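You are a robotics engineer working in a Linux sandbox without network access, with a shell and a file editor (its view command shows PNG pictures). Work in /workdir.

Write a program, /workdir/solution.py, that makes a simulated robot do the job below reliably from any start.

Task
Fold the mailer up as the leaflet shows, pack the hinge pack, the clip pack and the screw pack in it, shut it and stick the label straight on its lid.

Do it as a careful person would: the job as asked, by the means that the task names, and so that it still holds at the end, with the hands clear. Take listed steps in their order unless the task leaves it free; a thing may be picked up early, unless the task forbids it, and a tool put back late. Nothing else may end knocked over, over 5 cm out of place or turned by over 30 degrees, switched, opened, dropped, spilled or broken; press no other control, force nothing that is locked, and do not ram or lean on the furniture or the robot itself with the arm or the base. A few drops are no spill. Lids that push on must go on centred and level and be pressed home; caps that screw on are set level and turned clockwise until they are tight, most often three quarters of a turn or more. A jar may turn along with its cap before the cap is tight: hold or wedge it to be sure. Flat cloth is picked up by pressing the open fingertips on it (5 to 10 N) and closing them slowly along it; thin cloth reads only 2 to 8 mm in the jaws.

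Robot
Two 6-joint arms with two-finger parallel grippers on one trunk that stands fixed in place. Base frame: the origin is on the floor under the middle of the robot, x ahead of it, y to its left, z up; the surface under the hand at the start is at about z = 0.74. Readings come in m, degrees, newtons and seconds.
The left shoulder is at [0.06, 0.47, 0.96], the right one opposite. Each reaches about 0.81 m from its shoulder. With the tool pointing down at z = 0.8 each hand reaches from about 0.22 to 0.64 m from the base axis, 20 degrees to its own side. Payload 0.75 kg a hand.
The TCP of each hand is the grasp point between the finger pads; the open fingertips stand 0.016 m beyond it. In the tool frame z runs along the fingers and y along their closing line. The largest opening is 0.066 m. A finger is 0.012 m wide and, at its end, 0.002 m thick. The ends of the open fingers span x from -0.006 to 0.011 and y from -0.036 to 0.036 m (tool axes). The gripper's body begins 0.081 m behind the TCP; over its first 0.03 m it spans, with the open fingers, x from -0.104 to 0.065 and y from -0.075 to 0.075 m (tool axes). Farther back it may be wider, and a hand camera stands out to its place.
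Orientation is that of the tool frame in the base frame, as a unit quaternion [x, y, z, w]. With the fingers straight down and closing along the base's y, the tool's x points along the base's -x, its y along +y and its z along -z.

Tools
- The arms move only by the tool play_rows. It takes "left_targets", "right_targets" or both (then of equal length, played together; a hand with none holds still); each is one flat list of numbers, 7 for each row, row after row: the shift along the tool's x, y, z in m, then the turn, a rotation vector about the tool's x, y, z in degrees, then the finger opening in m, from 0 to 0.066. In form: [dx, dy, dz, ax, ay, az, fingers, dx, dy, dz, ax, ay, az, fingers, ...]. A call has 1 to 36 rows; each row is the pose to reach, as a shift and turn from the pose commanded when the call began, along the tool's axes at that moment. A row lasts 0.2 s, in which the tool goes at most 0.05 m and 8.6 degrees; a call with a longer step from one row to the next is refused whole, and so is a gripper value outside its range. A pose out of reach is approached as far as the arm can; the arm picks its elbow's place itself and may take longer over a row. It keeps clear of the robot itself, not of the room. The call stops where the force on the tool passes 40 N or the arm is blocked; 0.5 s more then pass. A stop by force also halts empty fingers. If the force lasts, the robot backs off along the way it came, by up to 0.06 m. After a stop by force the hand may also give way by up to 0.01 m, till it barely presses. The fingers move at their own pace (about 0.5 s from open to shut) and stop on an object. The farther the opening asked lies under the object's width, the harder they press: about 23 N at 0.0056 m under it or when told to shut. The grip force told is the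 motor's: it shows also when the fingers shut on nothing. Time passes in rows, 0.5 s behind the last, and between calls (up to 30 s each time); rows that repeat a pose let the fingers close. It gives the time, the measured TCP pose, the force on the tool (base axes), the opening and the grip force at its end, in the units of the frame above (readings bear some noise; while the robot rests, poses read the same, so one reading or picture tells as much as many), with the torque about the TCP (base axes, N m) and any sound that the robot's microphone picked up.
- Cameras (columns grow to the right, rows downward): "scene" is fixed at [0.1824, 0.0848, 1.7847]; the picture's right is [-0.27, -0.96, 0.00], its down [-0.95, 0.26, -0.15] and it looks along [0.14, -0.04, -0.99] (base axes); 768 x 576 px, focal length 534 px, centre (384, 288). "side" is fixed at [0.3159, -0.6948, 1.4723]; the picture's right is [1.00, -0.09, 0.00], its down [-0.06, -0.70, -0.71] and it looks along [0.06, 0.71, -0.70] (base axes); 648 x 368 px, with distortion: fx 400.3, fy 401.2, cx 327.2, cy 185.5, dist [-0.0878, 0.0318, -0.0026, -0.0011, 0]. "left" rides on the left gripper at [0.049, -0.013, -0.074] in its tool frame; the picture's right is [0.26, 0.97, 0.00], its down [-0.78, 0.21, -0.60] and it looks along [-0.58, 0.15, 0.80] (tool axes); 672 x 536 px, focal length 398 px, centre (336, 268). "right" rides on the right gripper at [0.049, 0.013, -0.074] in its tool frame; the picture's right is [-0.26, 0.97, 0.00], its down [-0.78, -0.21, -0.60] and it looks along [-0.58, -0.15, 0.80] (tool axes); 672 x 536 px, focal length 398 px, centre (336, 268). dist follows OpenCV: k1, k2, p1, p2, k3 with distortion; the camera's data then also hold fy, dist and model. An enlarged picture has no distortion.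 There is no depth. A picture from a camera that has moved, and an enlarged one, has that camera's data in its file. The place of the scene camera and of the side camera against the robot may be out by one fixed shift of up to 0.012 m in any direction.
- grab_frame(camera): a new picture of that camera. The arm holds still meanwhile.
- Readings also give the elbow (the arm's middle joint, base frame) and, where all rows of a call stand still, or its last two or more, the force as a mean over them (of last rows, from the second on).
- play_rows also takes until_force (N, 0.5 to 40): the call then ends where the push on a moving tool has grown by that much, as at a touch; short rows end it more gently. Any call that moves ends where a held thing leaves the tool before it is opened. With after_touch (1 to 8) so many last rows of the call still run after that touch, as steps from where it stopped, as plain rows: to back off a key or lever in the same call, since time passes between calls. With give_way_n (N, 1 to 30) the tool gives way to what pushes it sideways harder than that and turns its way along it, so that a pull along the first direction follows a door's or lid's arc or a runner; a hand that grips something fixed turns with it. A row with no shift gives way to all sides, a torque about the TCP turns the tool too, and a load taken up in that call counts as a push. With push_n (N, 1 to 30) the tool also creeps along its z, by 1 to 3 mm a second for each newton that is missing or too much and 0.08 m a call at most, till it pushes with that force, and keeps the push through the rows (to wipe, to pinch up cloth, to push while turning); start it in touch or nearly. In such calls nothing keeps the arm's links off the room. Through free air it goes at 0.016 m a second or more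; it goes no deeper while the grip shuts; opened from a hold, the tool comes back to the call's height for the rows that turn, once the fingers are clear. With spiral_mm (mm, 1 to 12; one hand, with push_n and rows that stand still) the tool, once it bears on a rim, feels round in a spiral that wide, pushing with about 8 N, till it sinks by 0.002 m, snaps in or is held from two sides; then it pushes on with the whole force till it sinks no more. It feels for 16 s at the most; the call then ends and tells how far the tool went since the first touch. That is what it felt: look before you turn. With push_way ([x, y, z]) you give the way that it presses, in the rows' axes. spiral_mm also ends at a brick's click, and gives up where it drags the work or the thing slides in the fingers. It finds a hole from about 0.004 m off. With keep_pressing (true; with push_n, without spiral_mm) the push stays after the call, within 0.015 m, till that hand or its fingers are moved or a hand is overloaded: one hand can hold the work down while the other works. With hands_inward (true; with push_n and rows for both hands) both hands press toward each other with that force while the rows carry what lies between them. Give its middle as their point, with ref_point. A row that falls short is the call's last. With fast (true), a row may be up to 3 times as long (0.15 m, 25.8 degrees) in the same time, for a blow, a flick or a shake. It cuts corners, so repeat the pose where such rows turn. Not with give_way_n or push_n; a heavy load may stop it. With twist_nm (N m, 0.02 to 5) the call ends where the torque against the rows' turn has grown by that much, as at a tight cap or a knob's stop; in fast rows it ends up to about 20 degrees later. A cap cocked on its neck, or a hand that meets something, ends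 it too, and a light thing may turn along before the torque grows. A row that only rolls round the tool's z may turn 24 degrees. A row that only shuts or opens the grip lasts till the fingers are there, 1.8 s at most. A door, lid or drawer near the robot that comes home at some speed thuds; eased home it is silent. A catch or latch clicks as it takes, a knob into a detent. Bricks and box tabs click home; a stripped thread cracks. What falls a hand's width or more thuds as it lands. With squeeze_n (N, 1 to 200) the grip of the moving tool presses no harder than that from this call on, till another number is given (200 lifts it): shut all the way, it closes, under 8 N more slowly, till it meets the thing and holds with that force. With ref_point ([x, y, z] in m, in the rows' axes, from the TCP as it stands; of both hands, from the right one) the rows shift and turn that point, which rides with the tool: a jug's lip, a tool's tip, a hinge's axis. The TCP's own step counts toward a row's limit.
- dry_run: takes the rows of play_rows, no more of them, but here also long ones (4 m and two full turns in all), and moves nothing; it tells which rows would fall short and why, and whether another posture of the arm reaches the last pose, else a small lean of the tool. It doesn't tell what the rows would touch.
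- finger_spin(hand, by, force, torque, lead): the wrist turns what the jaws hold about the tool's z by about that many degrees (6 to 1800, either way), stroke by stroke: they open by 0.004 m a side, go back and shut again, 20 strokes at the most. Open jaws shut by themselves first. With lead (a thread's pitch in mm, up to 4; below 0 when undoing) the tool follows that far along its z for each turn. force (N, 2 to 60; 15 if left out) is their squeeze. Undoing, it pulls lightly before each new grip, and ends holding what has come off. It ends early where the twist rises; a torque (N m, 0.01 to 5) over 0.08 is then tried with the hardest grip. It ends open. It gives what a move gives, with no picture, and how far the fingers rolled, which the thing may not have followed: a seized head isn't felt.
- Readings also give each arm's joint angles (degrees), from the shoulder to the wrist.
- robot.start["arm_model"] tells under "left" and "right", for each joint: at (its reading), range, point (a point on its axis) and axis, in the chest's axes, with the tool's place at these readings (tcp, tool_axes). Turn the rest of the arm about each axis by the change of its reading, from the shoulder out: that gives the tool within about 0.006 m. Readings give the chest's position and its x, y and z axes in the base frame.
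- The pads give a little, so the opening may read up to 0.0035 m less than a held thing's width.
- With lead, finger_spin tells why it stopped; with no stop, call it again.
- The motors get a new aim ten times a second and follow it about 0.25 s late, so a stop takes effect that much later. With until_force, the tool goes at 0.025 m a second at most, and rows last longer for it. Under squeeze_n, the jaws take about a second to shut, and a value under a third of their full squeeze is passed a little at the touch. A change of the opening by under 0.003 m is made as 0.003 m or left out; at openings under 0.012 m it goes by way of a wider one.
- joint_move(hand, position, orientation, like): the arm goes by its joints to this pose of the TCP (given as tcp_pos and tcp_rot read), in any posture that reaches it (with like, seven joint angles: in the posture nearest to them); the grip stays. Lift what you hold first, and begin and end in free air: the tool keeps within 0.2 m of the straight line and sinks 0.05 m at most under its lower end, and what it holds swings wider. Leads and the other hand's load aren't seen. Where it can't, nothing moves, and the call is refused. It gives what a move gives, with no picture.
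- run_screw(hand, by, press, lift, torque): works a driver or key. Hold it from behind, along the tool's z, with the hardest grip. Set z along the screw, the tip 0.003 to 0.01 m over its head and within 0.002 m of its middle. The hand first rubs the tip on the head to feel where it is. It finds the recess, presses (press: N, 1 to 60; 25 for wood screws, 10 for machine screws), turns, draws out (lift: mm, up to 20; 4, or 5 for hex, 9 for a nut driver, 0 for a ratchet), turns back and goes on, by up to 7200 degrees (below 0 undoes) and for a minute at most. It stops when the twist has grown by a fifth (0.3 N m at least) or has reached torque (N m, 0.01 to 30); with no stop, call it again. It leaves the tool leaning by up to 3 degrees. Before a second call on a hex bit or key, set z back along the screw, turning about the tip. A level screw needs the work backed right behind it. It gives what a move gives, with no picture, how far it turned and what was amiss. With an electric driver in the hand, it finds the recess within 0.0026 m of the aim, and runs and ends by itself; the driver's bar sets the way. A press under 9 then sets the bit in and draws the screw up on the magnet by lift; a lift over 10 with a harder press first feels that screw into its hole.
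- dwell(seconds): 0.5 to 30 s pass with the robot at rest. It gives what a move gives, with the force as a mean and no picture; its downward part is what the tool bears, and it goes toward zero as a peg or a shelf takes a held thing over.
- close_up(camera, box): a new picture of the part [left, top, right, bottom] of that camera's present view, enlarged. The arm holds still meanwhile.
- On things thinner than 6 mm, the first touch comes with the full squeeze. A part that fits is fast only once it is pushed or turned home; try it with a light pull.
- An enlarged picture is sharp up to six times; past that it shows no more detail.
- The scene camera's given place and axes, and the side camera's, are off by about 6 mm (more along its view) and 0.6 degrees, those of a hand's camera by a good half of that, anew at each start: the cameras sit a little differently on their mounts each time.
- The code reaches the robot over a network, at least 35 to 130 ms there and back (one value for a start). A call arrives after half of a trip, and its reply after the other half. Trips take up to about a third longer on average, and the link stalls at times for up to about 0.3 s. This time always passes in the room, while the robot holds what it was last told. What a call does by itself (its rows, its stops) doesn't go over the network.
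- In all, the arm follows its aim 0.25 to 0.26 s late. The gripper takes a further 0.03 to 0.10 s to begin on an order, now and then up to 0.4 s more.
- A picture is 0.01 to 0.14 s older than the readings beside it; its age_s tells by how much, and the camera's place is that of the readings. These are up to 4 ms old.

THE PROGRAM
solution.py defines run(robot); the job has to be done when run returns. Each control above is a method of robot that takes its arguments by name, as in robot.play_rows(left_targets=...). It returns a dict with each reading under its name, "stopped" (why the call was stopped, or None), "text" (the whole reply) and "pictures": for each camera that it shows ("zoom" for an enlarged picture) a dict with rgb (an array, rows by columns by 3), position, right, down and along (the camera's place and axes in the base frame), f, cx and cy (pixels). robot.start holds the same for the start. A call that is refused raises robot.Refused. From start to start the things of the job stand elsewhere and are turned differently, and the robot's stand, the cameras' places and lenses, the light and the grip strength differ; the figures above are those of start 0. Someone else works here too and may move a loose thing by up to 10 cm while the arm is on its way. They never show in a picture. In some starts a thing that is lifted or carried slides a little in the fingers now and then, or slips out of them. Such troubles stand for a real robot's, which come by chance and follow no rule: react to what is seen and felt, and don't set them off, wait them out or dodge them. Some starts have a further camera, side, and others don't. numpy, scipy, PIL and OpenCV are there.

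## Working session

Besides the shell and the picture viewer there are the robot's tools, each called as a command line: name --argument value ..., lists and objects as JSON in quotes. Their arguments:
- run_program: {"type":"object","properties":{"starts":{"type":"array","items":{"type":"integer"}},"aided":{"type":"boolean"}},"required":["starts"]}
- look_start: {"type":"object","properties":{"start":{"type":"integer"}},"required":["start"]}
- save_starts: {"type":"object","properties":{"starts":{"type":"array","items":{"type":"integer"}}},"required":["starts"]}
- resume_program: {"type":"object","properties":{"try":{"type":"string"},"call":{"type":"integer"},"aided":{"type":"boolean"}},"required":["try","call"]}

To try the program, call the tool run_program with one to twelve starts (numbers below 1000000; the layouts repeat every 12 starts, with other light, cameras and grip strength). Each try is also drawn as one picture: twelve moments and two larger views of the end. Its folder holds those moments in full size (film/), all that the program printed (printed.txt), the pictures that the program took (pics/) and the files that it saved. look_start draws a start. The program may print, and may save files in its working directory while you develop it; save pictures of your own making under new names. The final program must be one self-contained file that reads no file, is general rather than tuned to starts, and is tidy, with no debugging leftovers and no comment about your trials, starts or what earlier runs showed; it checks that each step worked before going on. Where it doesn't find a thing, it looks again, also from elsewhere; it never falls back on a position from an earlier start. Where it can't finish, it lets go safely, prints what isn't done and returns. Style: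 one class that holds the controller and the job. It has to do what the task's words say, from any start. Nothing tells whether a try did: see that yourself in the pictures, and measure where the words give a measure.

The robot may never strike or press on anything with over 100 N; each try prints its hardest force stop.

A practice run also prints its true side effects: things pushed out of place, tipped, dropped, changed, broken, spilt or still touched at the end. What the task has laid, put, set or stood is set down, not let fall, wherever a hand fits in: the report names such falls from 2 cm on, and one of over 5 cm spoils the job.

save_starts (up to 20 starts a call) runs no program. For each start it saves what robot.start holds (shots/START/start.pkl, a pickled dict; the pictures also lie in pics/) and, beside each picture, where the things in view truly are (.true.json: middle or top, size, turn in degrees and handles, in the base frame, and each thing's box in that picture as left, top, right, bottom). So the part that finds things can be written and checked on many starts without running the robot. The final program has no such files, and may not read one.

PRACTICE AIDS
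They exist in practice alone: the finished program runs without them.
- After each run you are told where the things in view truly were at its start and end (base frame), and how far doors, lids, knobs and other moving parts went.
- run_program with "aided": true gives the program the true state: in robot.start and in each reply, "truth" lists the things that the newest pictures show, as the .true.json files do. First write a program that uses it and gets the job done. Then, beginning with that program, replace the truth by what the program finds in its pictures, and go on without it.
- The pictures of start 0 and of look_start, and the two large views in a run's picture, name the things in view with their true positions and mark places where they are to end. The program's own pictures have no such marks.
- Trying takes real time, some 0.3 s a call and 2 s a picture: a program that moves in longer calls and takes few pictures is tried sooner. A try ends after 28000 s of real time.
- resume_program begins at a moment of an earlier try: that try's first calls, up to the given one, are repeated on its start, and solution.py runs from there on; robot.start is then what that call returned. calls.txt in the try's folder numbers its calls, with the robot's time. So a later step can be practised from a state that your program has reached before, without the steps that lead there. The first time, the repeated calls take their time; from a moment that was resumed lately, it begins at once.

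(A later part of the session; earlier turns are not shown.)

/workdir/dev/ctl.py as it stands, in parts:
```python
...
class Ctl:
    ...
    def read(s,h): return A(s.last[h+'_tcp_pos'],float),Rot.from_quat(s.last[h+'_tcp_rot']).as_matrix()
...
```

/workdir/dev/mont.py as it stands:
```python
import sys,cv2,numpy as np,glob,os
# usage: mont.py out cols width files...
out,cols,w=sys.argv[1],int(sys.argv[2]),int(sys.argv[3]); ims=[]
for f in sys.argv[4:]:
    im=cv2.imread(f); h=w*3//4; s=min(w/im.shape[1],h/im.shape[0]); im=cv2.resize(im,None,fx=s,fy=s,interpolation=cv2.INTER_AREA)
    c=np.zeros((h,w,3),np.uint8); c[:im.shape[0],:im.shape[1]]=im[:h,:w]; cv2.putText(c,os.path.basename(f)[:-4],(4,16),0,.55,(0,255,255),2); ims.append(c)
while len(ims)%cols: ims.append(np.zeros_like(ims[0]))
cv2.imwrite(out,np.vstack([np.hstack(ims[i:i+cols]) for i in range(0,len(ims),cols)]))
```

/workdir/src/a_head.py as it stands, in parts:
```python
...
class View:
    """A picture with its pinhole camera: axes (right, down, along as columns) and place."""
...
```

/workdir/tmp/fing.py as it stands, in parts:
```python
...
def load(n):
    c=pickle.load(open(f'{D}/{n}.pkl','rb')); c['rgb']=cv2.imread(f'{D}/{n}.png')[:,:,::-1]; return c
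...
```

```bash
cd /workdir; ls; wc -l src/*; cat b.sh lr.sh; cat src/a_head.py
```

```text
__pycache__
b.sh
dev
lr.sh
mk.sh
pics
runs
shots
solution.py
src
start0
tmp
  191 src/a_head.py
  148 src/b_ctl.py
  216 src/c_cal.py
   46 src/dev.py
  601 total
#!/bin/bash
cd /workdir; cat src/[a-y]_*.py src/dev.py $1 > solution.py; python3 -m py_compile solution.py; date +%T
#!/bin/bash
# last run: print, and montage of snaps.  usage: lr.sh cols width [glob]
cd /workdir; D=$(ls -d runs/* | sort -V | tail -1); date +%T; echo $D
cat $D/log.txt 2>/dev/null | tail -${N:-70}
if [ -n "$1" ]; then python3 dev/mont.py tmp/a.png $1 $2 $(cd $D; ls ${3:-s[0-9]*.png} | sed "s#^#$D/#"); fi
"""Fold a roll-end mailer, pack three packs in it, shut it and label it."""
import cv2
import numpy as np
from scipy.ndimage import map_coordinates
from scipy.optimize import least_squares
from scipy.spatial.transform import Rotation

A = np.array
HANDS = ("left", "right")
SIDE = {"left": -1, "right": 1}     # the end of the mailer (sign of its x) that a hand serves
OTHER = {"left": "right", "right": "left"}

# Lengths are in mm and angles in degrees. The mailer's frame has its origin on the table
# under the middle of the floor, x along the long side and y towards the lid.
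TABLE = 740.0
TIP = A([1.5, 0, 16])               # middle of the finger ends, in the tool frame
JOINT_MIN = A([-175, -104, 2, -175, -105, -175.0])
JOINT_MAX = A([175, 70, 178, 175, 126, 175.0])
STIFFNESS = A([43, 265, 227, 10.4, 37, 10.4])   # N m per radian
# A finger: half its width and its thickness at the end, the slopes of its four faces, its end's x and z.
FINGER = A([4.5, 1.8, 0.096, 0.46, 0.39, 0.22, 0, 0])
# The outermost corners of a hand, from its fingertips.
HAND_HULL = A([[0, 35, 0], [0, -35, 0], [20, 76, -97], [20, -76, -97], [-35, 76, -97], [-35, -76, -97],
               [64, 20, -80], [64, -20, -80], [-115, 22, -135], [-115, -22, -135]])
# Azimuth, pitch and roll of the right hand for calibration; the left hand mirrors them.
SURVEY = [(55, 85, -100), (90, 50, -80), (20, 55, -50), (70, 45, 0), (55, 88, 10), (120, 55, 30), (90, 55, 85),
          (30, 70, 100)]


def turn(axis, angle):
    c, s = np.cos(np.radians(angle)), np.sin(np.radians(angle))
    return A({"x": [[1, 0, 0], [0, c, -s], [0, s, c]], "y": [[c, 0, s], [0, 1, 0], [-s, 0, c]],
              "z": [[c, -s, 0], [s, c, 0], [0, 0, 1]]}[axis])


def rotation(vector):
    return Rotation.from_rotvec(vector, degrees=True).as_matrix()


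def rotvec(matrix):
    return Rotation.from_matrix(matrix).as_rotvec(degrees=True)


def norm(v):
    return np.linalg.norm(v, axis=-1)


def wrap(angle, period=360):
    return (angle + period / 2) % period - period / 2


def chain(hand, q):
    """Joint axes, joint points, fingertip place and tool axes for six joint angles."""
    m = SIDE[hand]
    shoulder = A([60, -470.0 * m, 960])
    r0 = turn("z", m * q[0])
    r1 = r0 @ turn("y", q[1])
    r2 = r1 @ turn("y", q[2])
    r3 = r2 @ turn("z", m * q[3])
    tool = r3 @ turn("y", q[4]) @ turn("z", m * q[5])
    elbow = shoulder + r1 @ A([60, 0, 300.0])
    wrist = elbow + 300 * r2[:, 2]
    axes = A([[0, 0, m], r0[:, 1], r0[:, 1], m * r2[:, 2], r3[:, 1], m * tool[:, 2]])
    return axes, A([shoulder, shoulder, elbow, wrist, wrist, wrist]), wrist + tool @ (TIP + [0, 0, 200]), tool


def forward(hand, q):
    return chain(hand, q)[2:]


def inverse(hand, place, tool, near):
    """The joint angles nearest to `near` that put the fingertips there, or None."""
    m = SIDE[hand]
    w = place - tool @ (TIP + [0, 0, 200]) - [60, -470.0 * m, 960]
    upper, out = np.hypot(60, 300), np.hypot(w[0], w[1])
    c = (w @ w - upper ** 2 - 300 ** 2) / (600 * upper)
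    if abs(c) > 1:
        return None
    bend, kink = np.arccos(c), np.arctan2(60, 300)
    lean = np.arctan2(out, w[2]) - np.arctan2(300 * np.sin(bend), upper + 300 * np.cos(bend))
    q0, q1, q2 = np.degrees([np.arctan2(w[1], w[0]), lean - kink, bend + kink])
    r = (turn("z", q0) @ turn("y", q1 + q2)).T @ tool
    found = []
    for s in (1, -1):
        q3, q4, q5 = np.degrees([np.arctan2(s * r[1, 2], s * r[0, 2]), s * np.arccos(np.clip(r[2, 2], -1, 1)),
                                 np.arctan2(s * r[2, 1], -s * r[2, 0])])
        q = A([m * q0, q1, q2, m * q3, q4, m * q5])
        if (q >= JOINT_MIN).all() and (q <= JOINT_MAX).all():
            found.append(q)
    return min(found, key=lambda q: abs(q - near).sum(), default=None)


def yielding(hand, q, force):
    """Per joint: how far it yields to gravity and to the tool's push, and its friction band."""
    axes, points, tip, tool = chain(hand, q)
    shoulder, elbow, wrist = points[1:4]
    masses = [(1, 0.8, shoulder + 0.7 * (elbow - shoulder)), (2, 0.55, elbow + 0.6 * (wrist - elbow)),
              (4, 0.15, wrist + 45 * tool[:, 2]), (5, 0.59, wrist + tool @ A([-27, 0, 111]))]
    load = np.zeros(6)
    for last, mass, centre in masses:
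        load[:last + 1] += (axes * np.cross(centre - points, [0, 0, -0.00981 * mass])).sum(1)[:last + 1]
    push = (axes * np.cross(tip - points, force / 1000)).sum(1)
    sag = A([0, 0.42, -0.1, 0, 0, 0]) + A([0, 0.133, 0.15, 1, 0.5, 0]) * load
    band = A([0.33, 0.08, 0.1, 0.25, 0.2, 0.5]) + A([0, 0.098, 0.15, 0, 0, 0]) * abs(load)
    return sag - np.degrees(push / STIFFNESS), band


def pointing(azimuth, pitch, roll=0):
    """Tool axes that point at that azimuth and so far below level; at roll 0 the jaws close level."""
    return turn("z", azimuth) @ turn("y", 90 + pitch) @ turn("z", roll)


# The die-cut blank: half its outline, and the slots in its floor.
HALF = [(0, -98), (6, -99.5), (10, -104), (11.5, -109), (95.5, -109), (95.5, -107.3), (119.5, -105.5),
        (145, -91.5), (145, -60.5), (140.5, -56.5), (98, -56.5), (98, -54), (104, -55.3), (153.3, -55.3),
        (153.3, -51.8), (160.5, -51.5), (212.7, -48.5), (212.7, -39), (215.7, -36.5), (215.7, -20),
        (212.7, -17.5), (212.7, 17.5), (215.7, 20), (215.7, 36.5), (212.7, 39), (212.7, 48.5), (160.5, 51.5),
        (153.3, 51.8), (153.3, 55.3), (104, 55.3), (98, 54), (98, 56.5), (140.5, 56.5), (145, 60.5), (145, 91.5),
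        (119.5, 105.5), (95.5, 107.3), (95.5, 109), (87.5, 109), (87.5, 111), (99, 114), (108, 120.5),
        (116.5, 130), (126, 143), (132.7, 155), (132.7, 190.5), (87.5, 206), (87.5, 213), (82, 213), (82, 238),
        (80.5, 246), (75.5, 253.5), (68.5, 258.5), (60, 260.5), (0, 260.5)]
OUTLINE = A(HALF + [(-x, y) for x, y in HALF[-2:0:-1]])
SLOTS = [A([(x - 2.2, y - 11), (x - 2.2, y + 11), (x + 2.2, y + 11), (x + 2.2, y - 11)])
         for x in (-91.3, 91.3) for y in (-28, 28)]


def blank_edges():
    """Points on the blank's plain edges, their outward normals, and which of them belong to slots."""
    points, normals, slot = [], [], []
    for k, polygon in enumerate([OUTLINE] + SLOTS):
        for a, b in zip(polygon, np.roll(polygon, -1, 0)):
            length, (x, y) = norm(b - a), abs(a + b) / 2
            if length < 8 or x > 214 or (97 < x < 146 and 53 < y < 58):
                continue
            t = (b - a) / length
            for u in np.linspace(2, length - 2, max(2, int(length / 4))):
                points.append([*(a + t * u), 3])
                normals.append([t[1], -t[0], 0])
                slot.append(k > 0)
    return A(points), A(normals), A(slot)


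EDGE, EDGE_OUT, EDGE_SLOT = blank_edges()


class View:
    """A picture with its pinhole camera: axes (right, down, along as columns) and place."""

    def __init__(self, picture):
        self.rgb = picture["rgb"]
        self.f, self.centre = picture["f"], A([picture["cx"], picture["cy"]])
        u, _, v = np.linalg.svd(np.c_[picture["right"], picture["down"], picture["along"]])
        self.axes, self.place = u @ v, 1000 * A(picture["position"], float)
        self.soft = cv2.GaussianBlur(self.rgb.astype(np.float32), (0, 0), 0.7)

    def pixel(self, points):
        q = (points - self.place) @ self.axes
        return self.centre + self.f * q[..., :2] / np.maximum(q[..., 2:], 1.0)

    def point(self, pixels, height):
        """Where the rays through these pixels meet a level plane."""
        ray = np.concatenate([(pixels - self.centre) / self.f, np.ones_like(pixels[..., :1])], -1) @ self.axes.T
        return self.place + ray * (height - self.place[2]) / ray[..., 2:]

    def holds(self, pixels, margin=4):
        return ((pixels > margin) & (pixels < A(self.rgb.shape[1::-1]) - margin)).all(-1)

    def edges(self, image, points, along, outward, reach, hidden=None):
        """Seeks the sharpest fall of `image` across each edge point, within `reach` pixels.

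        Gives the pixels found, the edge normals in the picture and the size of the fall."""
        at = self.pixel(points)
        t = self.pixel(points + along) - at
        n = np.c_[t[:, 1], -t[:, 0]] / (norm(t)[:, None] + 1e-9)
        n *= np.sign(((self.pixel(points + outward) - at) * n).sum(1))[:, None]
        steps = np.arange(-reach - 2, reach + 2.01, 0.5)
        where = (at[:, None] + n[:, None] * steps[:, None] - 0.5).transpose(2, 0, 1)[::-1]
        value = map_coordinates(image, where, order=1, mode="nearest")
        fall, steps = value[:, :-4] - value[:, 4:], steps[2:-2]
        if hidden is not None:
            fall *= map_coordinates(hidden, where, order=0, mode="nearest")[:, 2:-2] == 0
        j = np.argmax(fall[:, 1:-1] * (1 - 0.3 * (steps[1:-1] / (reach + 1)) ** 2), 1) + 1
        before, peak, after = (fall[np.arange(len(j)), j + k] for k in (-1, 0, 1))
        shift = steps[j] + 0.5 * np.clip((before - after) / (2 * (before - 2 * peak + after) - 1e-9), -1, 1)
        return at + n * shift[:, None], n, peak * (self.holds(at) & (abs(shift) < reach))


class Trouble(Exception):
    """A step could not be done."""
```

```bash
cd /workdir; cat src/b_ctl.py src/dev.py; cat dev/e6.py
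```

```text
class Job:
    # ------------------------------------------------------------------ the arms
    def __init__(self, robot):
        self.robot, self.now = robot, robot.start
        self.table = TABLE
        self.origin, self.yaw = A([350, 0, TABLE]), -90.0       # the mailer's frame
        self.zero = {h: np.zeros(6) for h in HANDS}             # true less read joint angles
        self.mount = {h: np.zeros(6) for h in HANDS}            # true less told place of a hand camera
        self.scene_fix = np.zeros(6)
        self.lift = {h: 0.0 for h in HANDS}                     # true less reckoned height of the tips
        self.grip = {h: 66.0 for h in HANDS}
        self.sent, self.goal, self.way, self.trim, self.push = {}, {}, {}, {}, {}
        for h in HANDS:
            self.rest(h)
        self.scene = View(robot.start["pictures"]["scene"])

    def call(self, name, **arguments):
        reply = getattr(self.robot, name)(**arguments)
        if "left_tcp_pos" in reply:
            self.now = reply
        return reply

    def reading(self, h):
        tool = Rotation.from_quat(self.now[h + "_tcp_rot"]).as_matrix()
        return 1000 * A(self.now[h + "_tcp_pos"]) + tool @ TIP, tool

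    def joints(self, h):
        """The joint angles as read, refined by the finer reading of the tool's pose."""
        coarse = np.delete(A(self.now[h + "_joint angles"], float), 2)
        fine = inverse(h, *self.reading(h), coarse)
        return fine if fine is not None and abs(fine - coarse).max() < 1 else coarse

    def opening(self, h):
        return 1000 * self.now[h + "_opening"]

    def rest(self, h):
        """Takes the arm's present pose as its command, as the robot does after a stop."""
        self.sent[h], self.goal[h] = self.reading(h), self.joints(h)
        self.way[h], self.trim[h], self.push[h] = np.zeros(6), np.zeros(6), np.zeros(3)

    def world(self, place):
        return self.origin + A(place, float) @ turn("z", self.yaw).T

    def local(self, place):
        return (A(place, float) - self.origin) @ turn("z", self.yaw)

    def pose_at(self, h, q):
        place, tool = forward(h, q + self.zero[h])
        return self.local(place + [0, 0, self.lift[h]]), turn("z", -self.yaw) @ tool

    def pose(self, h):
        """Where the fingertips truly are, in the mailer's frame."""
        return self.pose_at(h, self.joints(h))

    def aim(self, h):
        return self.pose_at(h, self.goal[h])

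    def lag(self, h):
        return self.pose(h)[0] - self.aim(h)[0]

    def solve(self, h, place, tool, near=(40, 30, 90, 0, 60, 0)):
        q = inverse(h, self.world(place) - [0, 0, self.lift[h]], turn("z", self.yaw) @ tool, A(near) + self.zero[h])
        return None if q is None else q - self.zero[h]

    def path(self, h, stops, step=30, swing=6.5):
        """Rows (joints, opening, push) through stops of (place, tool axes, opening, push); None keeps one."""
        q, rows = self.goal[h], []
        last = [*self.aim(h), self.grip[h], self.push[h]]
        for stop in stops:
            stop = list(stop) + [None] * 4
            new = [a if b is None else A(b, float) for a, b in zip(last, stop)]
            spin = rotvec(last[1].T @ new[1])
            n = int(np.ceil(max(1, norm(new[0] - last[0]) / step, norm(spin) / swing, norm(new[3] - last[3]) / 4) - 1e-3))
            for u in np.arange(1, n + 1) / n:
                place = last[0] + u * (new[0] - last[0])
                q = self.solve(h, place, last[1] @ rotation(u * spin), q)
                if q is None:
                    raise Trouble(f"the {h} hand cannot reach {np.round(self.world(place))}")
                rows.append((q, float(new[2]), last[3] + u * (new[3] - last[3])))
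            last = new
        return rows

    def sweep(self, h, place, tool, grip=None):
        """Rows that take the arm by its joints to a pose, for moves through free air."""
        q0, q1 = self.goal[h], self.solve(h, place, tool)
        if q1 is None:
            raise Trouble(f"the {h} hand cannot reach {np.round(self.world(place))}")
        u = np.linspace(0, 1, 21)
        places, tools = zip(*(forward(h, q0 + k * (q1 - q0)) for k in u))
        pace = max(norm(np.diff(places, axis=0)).max() / 75,
                   max(norm(rotvec(a.T @ b)) for a, b in zip(tools, tools[1:])) / 18)
        n = int(np.ceil(20 * pace)) + 1
        u = np.r_[0.5, np.arange(1.5, n - 1), n - 1] / (n - 1) if n > 1 else [1]
        return [(q0 + k * (q1 - q0), self.grip[h] if grip is None else grip, np.zeros(3)) for k in u]

    def play(self, plans, ways=None, **options):
        """Plays rows for one hand or both, with each joint's sag and friction made up for."""
        count = max(map(len, plans.values()))
        for first in range(0, count, 36):
            targets = {}
            for h, plan in plans.items():
                origin, axes = self.sent[h]
                origin, targets[h + "_targets"] = origin - axes @ TIP, []
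                for k in range(first, min(first + 36, count)):
                    q, self.grip[h], self.push[h] = plan[min(k, len(plan) - 1)]
                    self.way[h] = ways[h] if ways else np.clip(self.way[h] + (q - self.goal[h]) / 0.1, -1, 1)
                    self.goal[h] = q
                    sag, band = yielding(h, q, turn("z", self.yaw) @ self.push[h])
                    place, tool = self.sent[h] = forward(h, q - sag + band * self.way[h] + self.trim[h])
                    shift = (place - tool @ TIP - origin) @ axes / 1000
                    targets[h + "_targets"] += [*map(float, shift), *map(float, rotvec(axes.T @ tool)),
                                                float(np.clip(self.grip[h] / 1000, 0, 0.066))]
            reply = self.call("play_rows", **targets, **options)
            if reply["stopped"]:
                for h in plans:
                    self.rest(h)
                return False
        return True

    def go(self, h, *stops, step=30, swing=6.5, **options):
        return self.play({h: self.path(h, stops, step, swing)}, **options)

    def fly(self, **poses):
        """Takes hands through free air to (place, tool axes[, opening])."""
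        for h in poses:
            self.trim[h] = np.zeros(6)
        if not self.play({h: self.sweep(h, *pose) for h, pose in poses.items()}, fast=True):
            raise Trouble("a hand met something on its way")

    def settle(self, *hands, within=0.8, tries=4):
        """Trims the command of hands in free air till they stand where they should."""
        for _ in range(tries):
            plans, ways = {}, {}
            for h in (h for h in hands if norm(self.lag(h)) > within):
                error = self.goal[h] - self.joints(h)
                error *= abs(error) > [0.04, 0.04, 0.05, 0.1, 0.1, 0.3]
                back = (error != 0) & (error * self.way[h] <= 0)
                self.trim[h] = self.trim[h] + np.clip(np.where(back, 0.5, 1) * error, -1, 1)
                plans[h], ways[h] = [(self.goal[h], self.grip[h], self.push[h])], np.where(back, np.sign(error), self.way[h])
            if not plans:
                break
            self.play(plans, ways)

    def park(self, *hands):
        """Takes hands up and aside, out of the scene camera's way."""
        self.fly(**{h: (self.local([300, -400 * SIDE[h], self.table + 230]),
                        pointing(55 * SIDE[h] - self.yaw, 75)) for h in hands})


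import pickle, os, time, traceback
np.set_printoptions(precision=2, suppress=True, linewidth=200)
def print(*a):
    with open('log.txt', 'a') as f: f.write(' '.join(map(str, a)) + '\n')
AB={'left':'L','right':'R','front':'f','back':'b','outer':'o','inner':'i','wall':'w','top':'t','ear':'e'}
class Dev(Job):
    def __init__(s, robot, load=None):
        s.T={}; s.n=0; s.k=0; s.t0=time.time()
        if load:
            s.__dict__.update(pickle.load(open(load,'rb'))); s.robot=robot; s.k=0; s.t0=time.time()
        else:
            super().__init__(robot); s.cams=dict(robot.start['pictures'])
            for t in robot.start.get('truth') or []: s.T[t['name']]=dict(t,t=0)
    def call(s,name,**a):
        r=super().call(name,**a); s.n+=1
        for t in r.get('truth') or []: s.T[t['name']]=dict(t,t=s.now['t'])
        if r.get('stopped'): print('STOP',s.n,r['stopped'])
        for k in r:
            if 'sound' in k or 'heard' in k: print('SOUND',s.n,s.now['t'],k,r[k])
        return r
    def check(s,name):
        d={k:v for k,v in s.__dict__.items() if k!='robot'}; pickle.dump(d,open(f'ck_{name}.pkl','wb')); print(f'== checkpoint {name} call {s.n} t={s.now["t"]}')
    def show(s,tag,*hs):
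        for h in hs:
            p,R=s.pose(h); a,Ra=s.aim(h)
            print(f"{tag} t={s.now['t']} {h[0]} p={np.round(p,1)} err={np.round(p-a,1)} rot={np.round(rotvec(R@Ra.T),1)} op={s.opening(h):.1f}")
    def snap(s,name,cams=('scene',),at=(0,30,30),size=420):
        s.k+=1
        for c in cams:
            if c in HANDS: p=s.call('grab_frame',camera=c)['pictures'][c]
            else:
                C=View(s.cams[c]); P=s.world(at); u,v=C.pixel(P); hh,ww=C.rgb.shape[:2]
                w=min(size*C.f/norm(P-C.place)/2,ww/2,hh/2*4/3); h=w*.75; u=np.clip(u,w,ww-w); v=np.clip(v,h,hh-h)
                p=s.call('close_up',camera=c,box=[int(u-w),int(v-h),int(u+w),int(v+h)])['pictures']['zoom']
            cv2.imwrite(f's{s.k:02d}_{name}_{c}.png',p['rgb'][:,:,::-1])
        s.state(name)
    def state(s,tag=''):
        o=[]
        for n,t in sorted(s.T.items()):
            if 'now' in t and t['t']>=s.now['t']-.01 and abs(t['now'])>.5: o.append(''.join(AB.get(w,w) for w in n.split()[1:])+f"={t['now']:.0f}")
        m=s.T.get('mailer')
        if m: print('  ##',tag,'box',np.round(s.local(A(m['centre'])*1000)),round(wrap(m['yaw']-s.yaw)),'tilt',m['tilt'],'' if m['t']>=s.now['t']-.01 else '(old)',' '.join(o))
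def run(robot):
    try: main(robot)
    except Exception: print(traceback.format_exc())
def main(robot):
    j=Dev(robot); j.park(*HANDS); v=j.find_blank(); j.state('scene'); o=(j.origin.copy(),j.yaw)
    views=j.survey(); pickle.dump((v,views,o,j.T),open('views.pkl','wb')); t=time.time()
    print(len(views),j.calibrate(views),time.time()-t); j.fix_scene(v); j.state('cal')
    print(j.zero,j.mount,j.table,j.scene_fix); print([(len(e),round(float(np.median(e)),2)) for e in j.fit_error]); j.check('cal')
```

```bash
cd /workdir; cat src/c_cal.py
```

```text
    # ------------------------------------------------------------------ cameras and calibration
    def scene_view(self, middle=None, width=None):
        """A picture of the scene camera; with a middle (base frame), enlarged to that width there."""
        if middle is None:
            view = View(self.call("grab_frame", camera="scene")["pictures"]["scene"])
        else:
            size = A(self.scene.rgb.shape[1::-1])
            half = size / 2 * min(1, width * self.scene.f / norm(middle - self.scene.place) / size[0])
            at = np.clip(self.scene.pixel(middle), half, size - half)
            box = [int(v) for v in (*(at - half), *(at + half))]
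            view = View(self.call("close_up", camera="scene", box=box)["pictures"]["zoom"])
        view.place, view.axes = view.place + self.scene_fix[:3], rotation(self.scene_fix[3:]) @ view.axes
        return view

    def hand_view(self, h):
        view = View(self.call("grab_frame", camera=h)["pictures"][h])
        place, tool = self.reading(h)
        view.hand, view.joints = h, self.joints(h)
        view.seat = (view.place - place) @ tool, tool.T @ view.axes
        return self.seat(view, self.zero[h], self.mount[h])

    @staticmethod
    def seat(view, zero, mount):
        """Puts a hand camera where it truly is; without joint offsets, in the frame of its fingertips."""
        place, tool = (np.zeros(3), np.eye(3)) if zero is None else forward(view.hand, view.joints + zero)
        view.place, view.axes = place + tool @ (view.seat[0] + mount[:3]), tool @ rotation(mount[3:]) @ view.seat[1]
        return view

    def plan_view(self, view, height, pitch=3.0):
        """The picture as a map of a level plane; gives it with the base coordinates of its pixels."""
        grid = np.stack([*np.meshgrid(np.arange(100, 800, pitch), np.arange(-600, 650, pitch), indexing="ij")], -1)
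        at = view.pixel(np.dstack([grid, np.full(grid.shape[:2], height)])).astype(np.float32) - 0.5
        return cv2.remap(view.soft, at[..., 0], at[..., 1], cv2.INTER_LINEAR), grid

    @staticmethod
    def cardness(rgb):
        """From 0 to 1: how much a colour looks like brown card."""
        r, g, b = np.moveaxis(rgb, -1, 0)
        warmth, hue = (r - b) / (r + b + 10), (g - b) / (np.maximum(r - b, 0) + 3)
        return np.clip((warmth - 0.07) / 0.08, 0, 1) * (warmth < 0.62) * (hue > 0.25) * (hue < 1.0)

    def seek_blank(self):
        """Finds the flat blank anywhere on the table; gives its frame as (x, y, yaw)."""
        colours, grid = self.plan_view(self.scene_view(), self.table + 3, 4.0)
        card = cv2.copyMakeBorder(self.cardness(colours).astype(np.float32) - 0.5, *[72] * 4, cv2.BORDER_CONSTANT, value=-0.5)
        best = (-1,)
        for yaw in range(0, 360, 3):
            shape = np.zeros((145, 145), np.uint8)
            corners = (OUTLINE @ turn("z", yaw)[:2, :2].T / 4 + 72)[:, ::-1]
            cv2.fillPoly(shape, [np.round(corners * 16).astype(np.int32)], 1, shift=4)
            pattern = 2.0 * shape - cv2.dilate(shape, np.ones((9, 9), np.uint8))
            _, score, _, (j, i) = cv2.minMaxLoc(cv2.matchTemplate(card, pattern.astype(np.float32), cv2.TM_CCORR))
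            best = max(best, (2 * score / abs(pattern).sum(), *grid[i, j], yaw))
        if best[0] < 0.55:
            raise Trouble("the blank is not to be seen")
        return A(best[1:])

    def blank_marks(self, view, frame, table, reach, hidden=None):
        """Edge points of the flat blank as a picture shows them: which, at what pixel, normal and weight."""
        axes = turn("z", frame[2])
        points, outward = EDGE @ axes.T + [frame[0], frame[1], table], EDGE_OUT @ axes.T
        brown = view.soft[..., 0] - view.soft[..., 2]
        at, normal, fall = view.edges(brown, points, np.cross([0, 0, 1], outward), outward, reach, hidden)
        good = (fall > 0.25 * np.percentile(brown, 85)) & ((points - view.place) @ view.axes[:, 2] > 20)
        good &= ~EDGE_SLOT | (reach <= 8)
        facing = ((view.place - points) * outward).sum(1) / norm(view.place - points) > 0.15
        return good, at[good], normal[good], np.where(facing, 0.3, 1.0)[good]

    @staticmethod
    def blank_misfit(view, frame, table, marks):
        good, at, normal, weight = marks
        points = EDGE[good] @ turn("z", frame[2]).T + [frame[0], frame[1], table]
        return weight * ((view.pixel(points) - at) * normal).sum(1)

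    def find_blank(self):
        """Sets the mailer's frame from the scene camera's view of the flat blank; gives that view."""
        frame = self.seek_blank()
        view = self.scene_view(A([*frame[:2], self.table]) + turn("z", frame[2]) @ [0, 50, 0], 660)
        for reach in (16, 8, 4, 3):
            marks = self.blank_marks(view, frame, self.table, reach)
            frame = least_squares(lambda x: self.blank_misfit(view, x, self.table, marks), frame,
                                  loss="cauchy", f_scale=reach / 6).x
        self.origin, self.yaw = A([*frame[:2], self.table]), wrap(frame[2])
        return view

    @staticmethod
    def finger_points(opening, back, shape=None):
        """Corners of both fingers so far behind their ends: [finger, inner or outer, -x or +x side]."""
        half, thick, slope_in, slope_out, slope_low, slope_high, shift, ahead = FINGER if shape is None else shape
        back = A(back, float)[:, None, None, None]
        x = shift + A([-half, half]) + back * A([-slope_low, slope_high])
        y = A([-1, 1])[:, None, None] * (opening / 2 + A([[0], [thick]]) + back * A([[slope_in], [slope_out]]))
        return np.stack(np.broadcast_arrays(x, y, ahead - back), -1)

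    def finger_edges(self, opening, shape=None):
        """Points, directions and outward ways of the fingers' outline as their own camera sees it."""
        c = self.finger_points(opening, np.r_[0, np.linspace(3, 28, 12)], shape)
        points, along, outward = [], [], []
        for k in (0, 1):
            for line, out in ((c[1:, k, 1, 1], c[1:, k, 1, 1] - c[1:, k, 0, 0]),
                              (c[1:, k, 0, 0], c[1:, k, 0, 0] - c[1:, k, 1, 1]),
                              (np.linspace(*c[0, k, 0], 12)[2:-2], A([[0, 1 - 2 * k, 1.0]] * 8))):
                points += [line]
                along += [np.gradient(line, axis=0)]
                outward += [0.1 * out]
        return map(np.vstack, (points, along, outward))

    def finger_mask(self, view, margin):
        """The part of a hand camera's picture that its open fingers hide."""
        mask = np.zeros(view.rgb.shape[:2], np.uint8)
        self.seat(view, None, self.mount[view.hand])
        corners = self.finger_points(66, [0, 55])
        for k in (0, 1):
            hull = cv2.convexHull(view.pixel(corners[:, k].reshape(-1, 3)).clip(-9999, 9999).astype(np.int32))
            cv2.fillConvexPoly(mask, hull, 1)
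        self.seat(view, self.zero[view.hand], self.mount[view.hand])
        return cv2.dilate(mask, np.ones((2 * margin + 1,) * 2, np.uint8))

    def finger_marks(self, views, reach):
        view = self.seat(views[0], None, self.mount[views[0].hand])
        dark = -np.mean([v.soft[..., 0] for v in views], 0)
        at, normal, fall = view.edges(dark, *self.finger_edges(66), reach)
        return at, normal * (fall > 8)[:, None]

    def finger_misfit(self, view, mount, marks, shape=None):
        points = next(self.finger_edges(66, shape))
        return ((self.seat(view, None, mount).pixel(points) - marks[0]) * marks[1]).sum(1)

    def survey_poses(self, h):
        """Poses, leaning and rolled all ways, from which a hand's camera sees much of the blank."""
        seat = View(self.robot.start["pictures"][h])
        tool = Rotation.from_quat(self.robot.start[h + "_tcp_rot"]).as_matrix()
        offset = (seat.place - 1000 * A(self.robot.start[h + "_tcp_pos"])) @ tool - TIP
        seat_axes, m, poses = tool.T @ seat.axes, SIDE[h], []
        for azimuth, pitch, roll in SURVEY:
            axes, best = pointing(m * azimuth, pitch, m * roll), (0,)
            for x in range(270, 520, 30):
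                for y in range(-60, 260, 30):
                    place = A([x, -m * y, self.table + 120])
                    q = inverse(h, place, axes, A([40, 30, 90, 0, 60, 0]))
                    hull = place + HAND_HULL @ axes.T
                    if q is None or q[2] < 35 or hull[:, 0].max() > 590 or hull[:, 2].min() < self.table + 105:
                        continue
                    seat.place, seat.axes = place + axes @ offset, axes @ seat_axes
                    points = self.world(EDGE)
                    at = seat.pixel(points)
                    clear = seat.holds(at, 30) & ((at[:, 1] < 160) | (abs(at[:, 0] - 336 - 15 * m) < 120))
                    best = max(best, ((clear / norm(points - seat.place)).sum(), *place))
            if best[0]:
                poses.append((self.local(best[1:]), turn("z", -self.yaw) @ axes, 66))
        return poses

    def survey(self):
        """Pictures of the blank by both hand cameras."""
        views = []
        for h in HANDS:
            for pose in self.survey_poses(h):
                self.fly(**{h: pose})
                self.call("dwell", seconds=0.5)
                views.append(self.hand_view(h))
            self.park(h)
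        return views

    def calibrate(self, views):
        """Fits joint offsets, camera mounts and the blank's frame to the hand cameras' pictures."""
        own = {h: [v for v in views if v.hand == h] for h in HANDS}
        spread = A([1, 0.7, 0.7, 3, 3, 4, 4, 4, 4, 1, 1, 1] * 2 + [12, 12, 1, 1.5])
        prior = np.r_[np.zeros(24), self.origin[:2], self.yaw, TABLE]
        x = prior.copy()
        for h in HANDS:
            for reach in (30, 15, 6, 3):
                marks = self.finger_marks(own[h], reach)
                self.mount[h] = least_squares(lambda m: np.r_[self.finger_misfit(own[h][0], m, marks), m / spread[6:12]],
                                              self.mount[h], loss="cauchy", f_scale=max(1, reach / 6)).x
        x[6:12], x[18:24] = self.mount["left"], self.mount["right"]
        hidden = {h: self.finger_mask(own[h][0], 7) for h in HANDS}
        fingers = {h: self.finger_marks(own[h], 3) for h in HANDS}

        def seated(x, view):
            k = 12 * HANDS.index(view.hand)
            return self.seat(view, x[k:k + 6], x[k + 6:k + 12])

        def misfit(x):
            return np.concatenate([self.blank_misfit(seated(x, v), x[24:27], x[27], m) for v, m in zip(views, marks)]
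                                  + [3 * self.finger_misfit(own[h][0], x[k:k + 6], fingers[h]) for h, k in zip(HANDS, (6, 18))])

        for reach in (60, 40, 24, 14, 8, 5, 4):
            marks = [self.blank_marks(seated(x, v), x[24:27], x[27], reach, hidden[v.hand]) for v in views]
            scale = max(reach / 5, 1)
            for _ in range(4):
                error = misfit(x)
                slope = A([(misfit(x + 0.01 * e) - error) / 0.01 for e in np.eye(len(x))]).T
                weight = 1 / (1 + (error / scale) ** 2) / (4 * scale) ** 2
                x = x - np.linalg.solve(slope.T * weight @ slope + np.diag(spread ** -2.0),
                                        slope.T @ (weight * error) + (x - prior) / spread ** 2)
        self.zero, self.mount = {"left": x[:6], "right": x[12:18]}, {"left": x[6:12], "right": x[18:24]}
        self.table, self.origin, self.yaw = x[27], x[[24, 25, 27]], wrap(x[26])
        self.fit_error = [abs(self.blank_misfit(seated(x, v), x[24:27], x[27], m)) for v, m in zip(views, marks)]
        self.finger_fit = fingers
        return all(sum((e < 2).sum() for e, v in zip(self.fit_error, views) if v.hand == h) > 400 for h in HANDS)

    def fix_scene(self, view):
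        """Shifts and turns the scene camera so that it sees the blank where the hands do."""
        frame, place, axes = [*self.origin[:2], self.yaw], view.place, view.axes
        x = np.zeros(6)

        def misfit(x):
            view.place, view.axes = place + x[:3], rotation(x[3:]) @ axes
            return np.r_[self.blank_misfit(view, frame, self.table, marks), 4 * x / [8, 8, 9, 0.5, 0.5, 0.5]]

        for reach in (45, 20, 8, 4, 3):
            marks = self.blank_marks(view, frame, self.table, reach)
            x = least_squares(misfit, x, loss="soft_l1", f_scale=max(1, reach / 6)).x
            misfit(x)
        self.scene_fix = self.scene_fix + x
```

```bash
cd /workdir; python3 - <<'E'
s=open('src/dev.py').read()
s=s.replace("AB={", '''def _enc(o):
    if isinstance(o,View): return {'__view__':{k:v for k,v in vars(o).items() if k!='soft'}}
    if isinstance(o,dict): return {k:_enc(v) for k,v in o.items()}
    if isinstance(o,(list,tuple)): return type(o)(_enc(v) for v in o)
    return o
def _dec(o):
    if isinstance(o,dict):
        if '__view__' in o:
            v=View.__new__(View); v.__dict__.update(o['__view__']); v.soft=cv2.GaussianBlur(v.rgb.astype(np.float32),(0,0),0.7); return v
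        return {k:_dec(v) for k,v in o.items()}
    if isinstance(o,(list,tuple)): return type(o)(_dec(v) for v in o)
    return o
def dump(o,p): pickle.dump(_enc(o),open(p,'wb'))
def undump(p): return _dec(pickle.load(open(p,'rb')))
AB={''',1)
s=s.replace("pickle.load(open(load,'rb'))","undump(load)").replace("pickle.dump(d,open(f'ck_{name}.pkl','wb'))","dump(d,f'ck_{name}.pkl')")
open('src/dev.py','w').write(s)
s=open('dev/e6.py').read()
s=s.replace("pickle.dump((v,views,o,j.T),open('views.pkl','wb'))","dump((v,views,o,j.T),'views.pkl')")
open('dev/e6.py','w').write(s)
E
./b.sh dev/e6.py
```

```text
05:37:23
```

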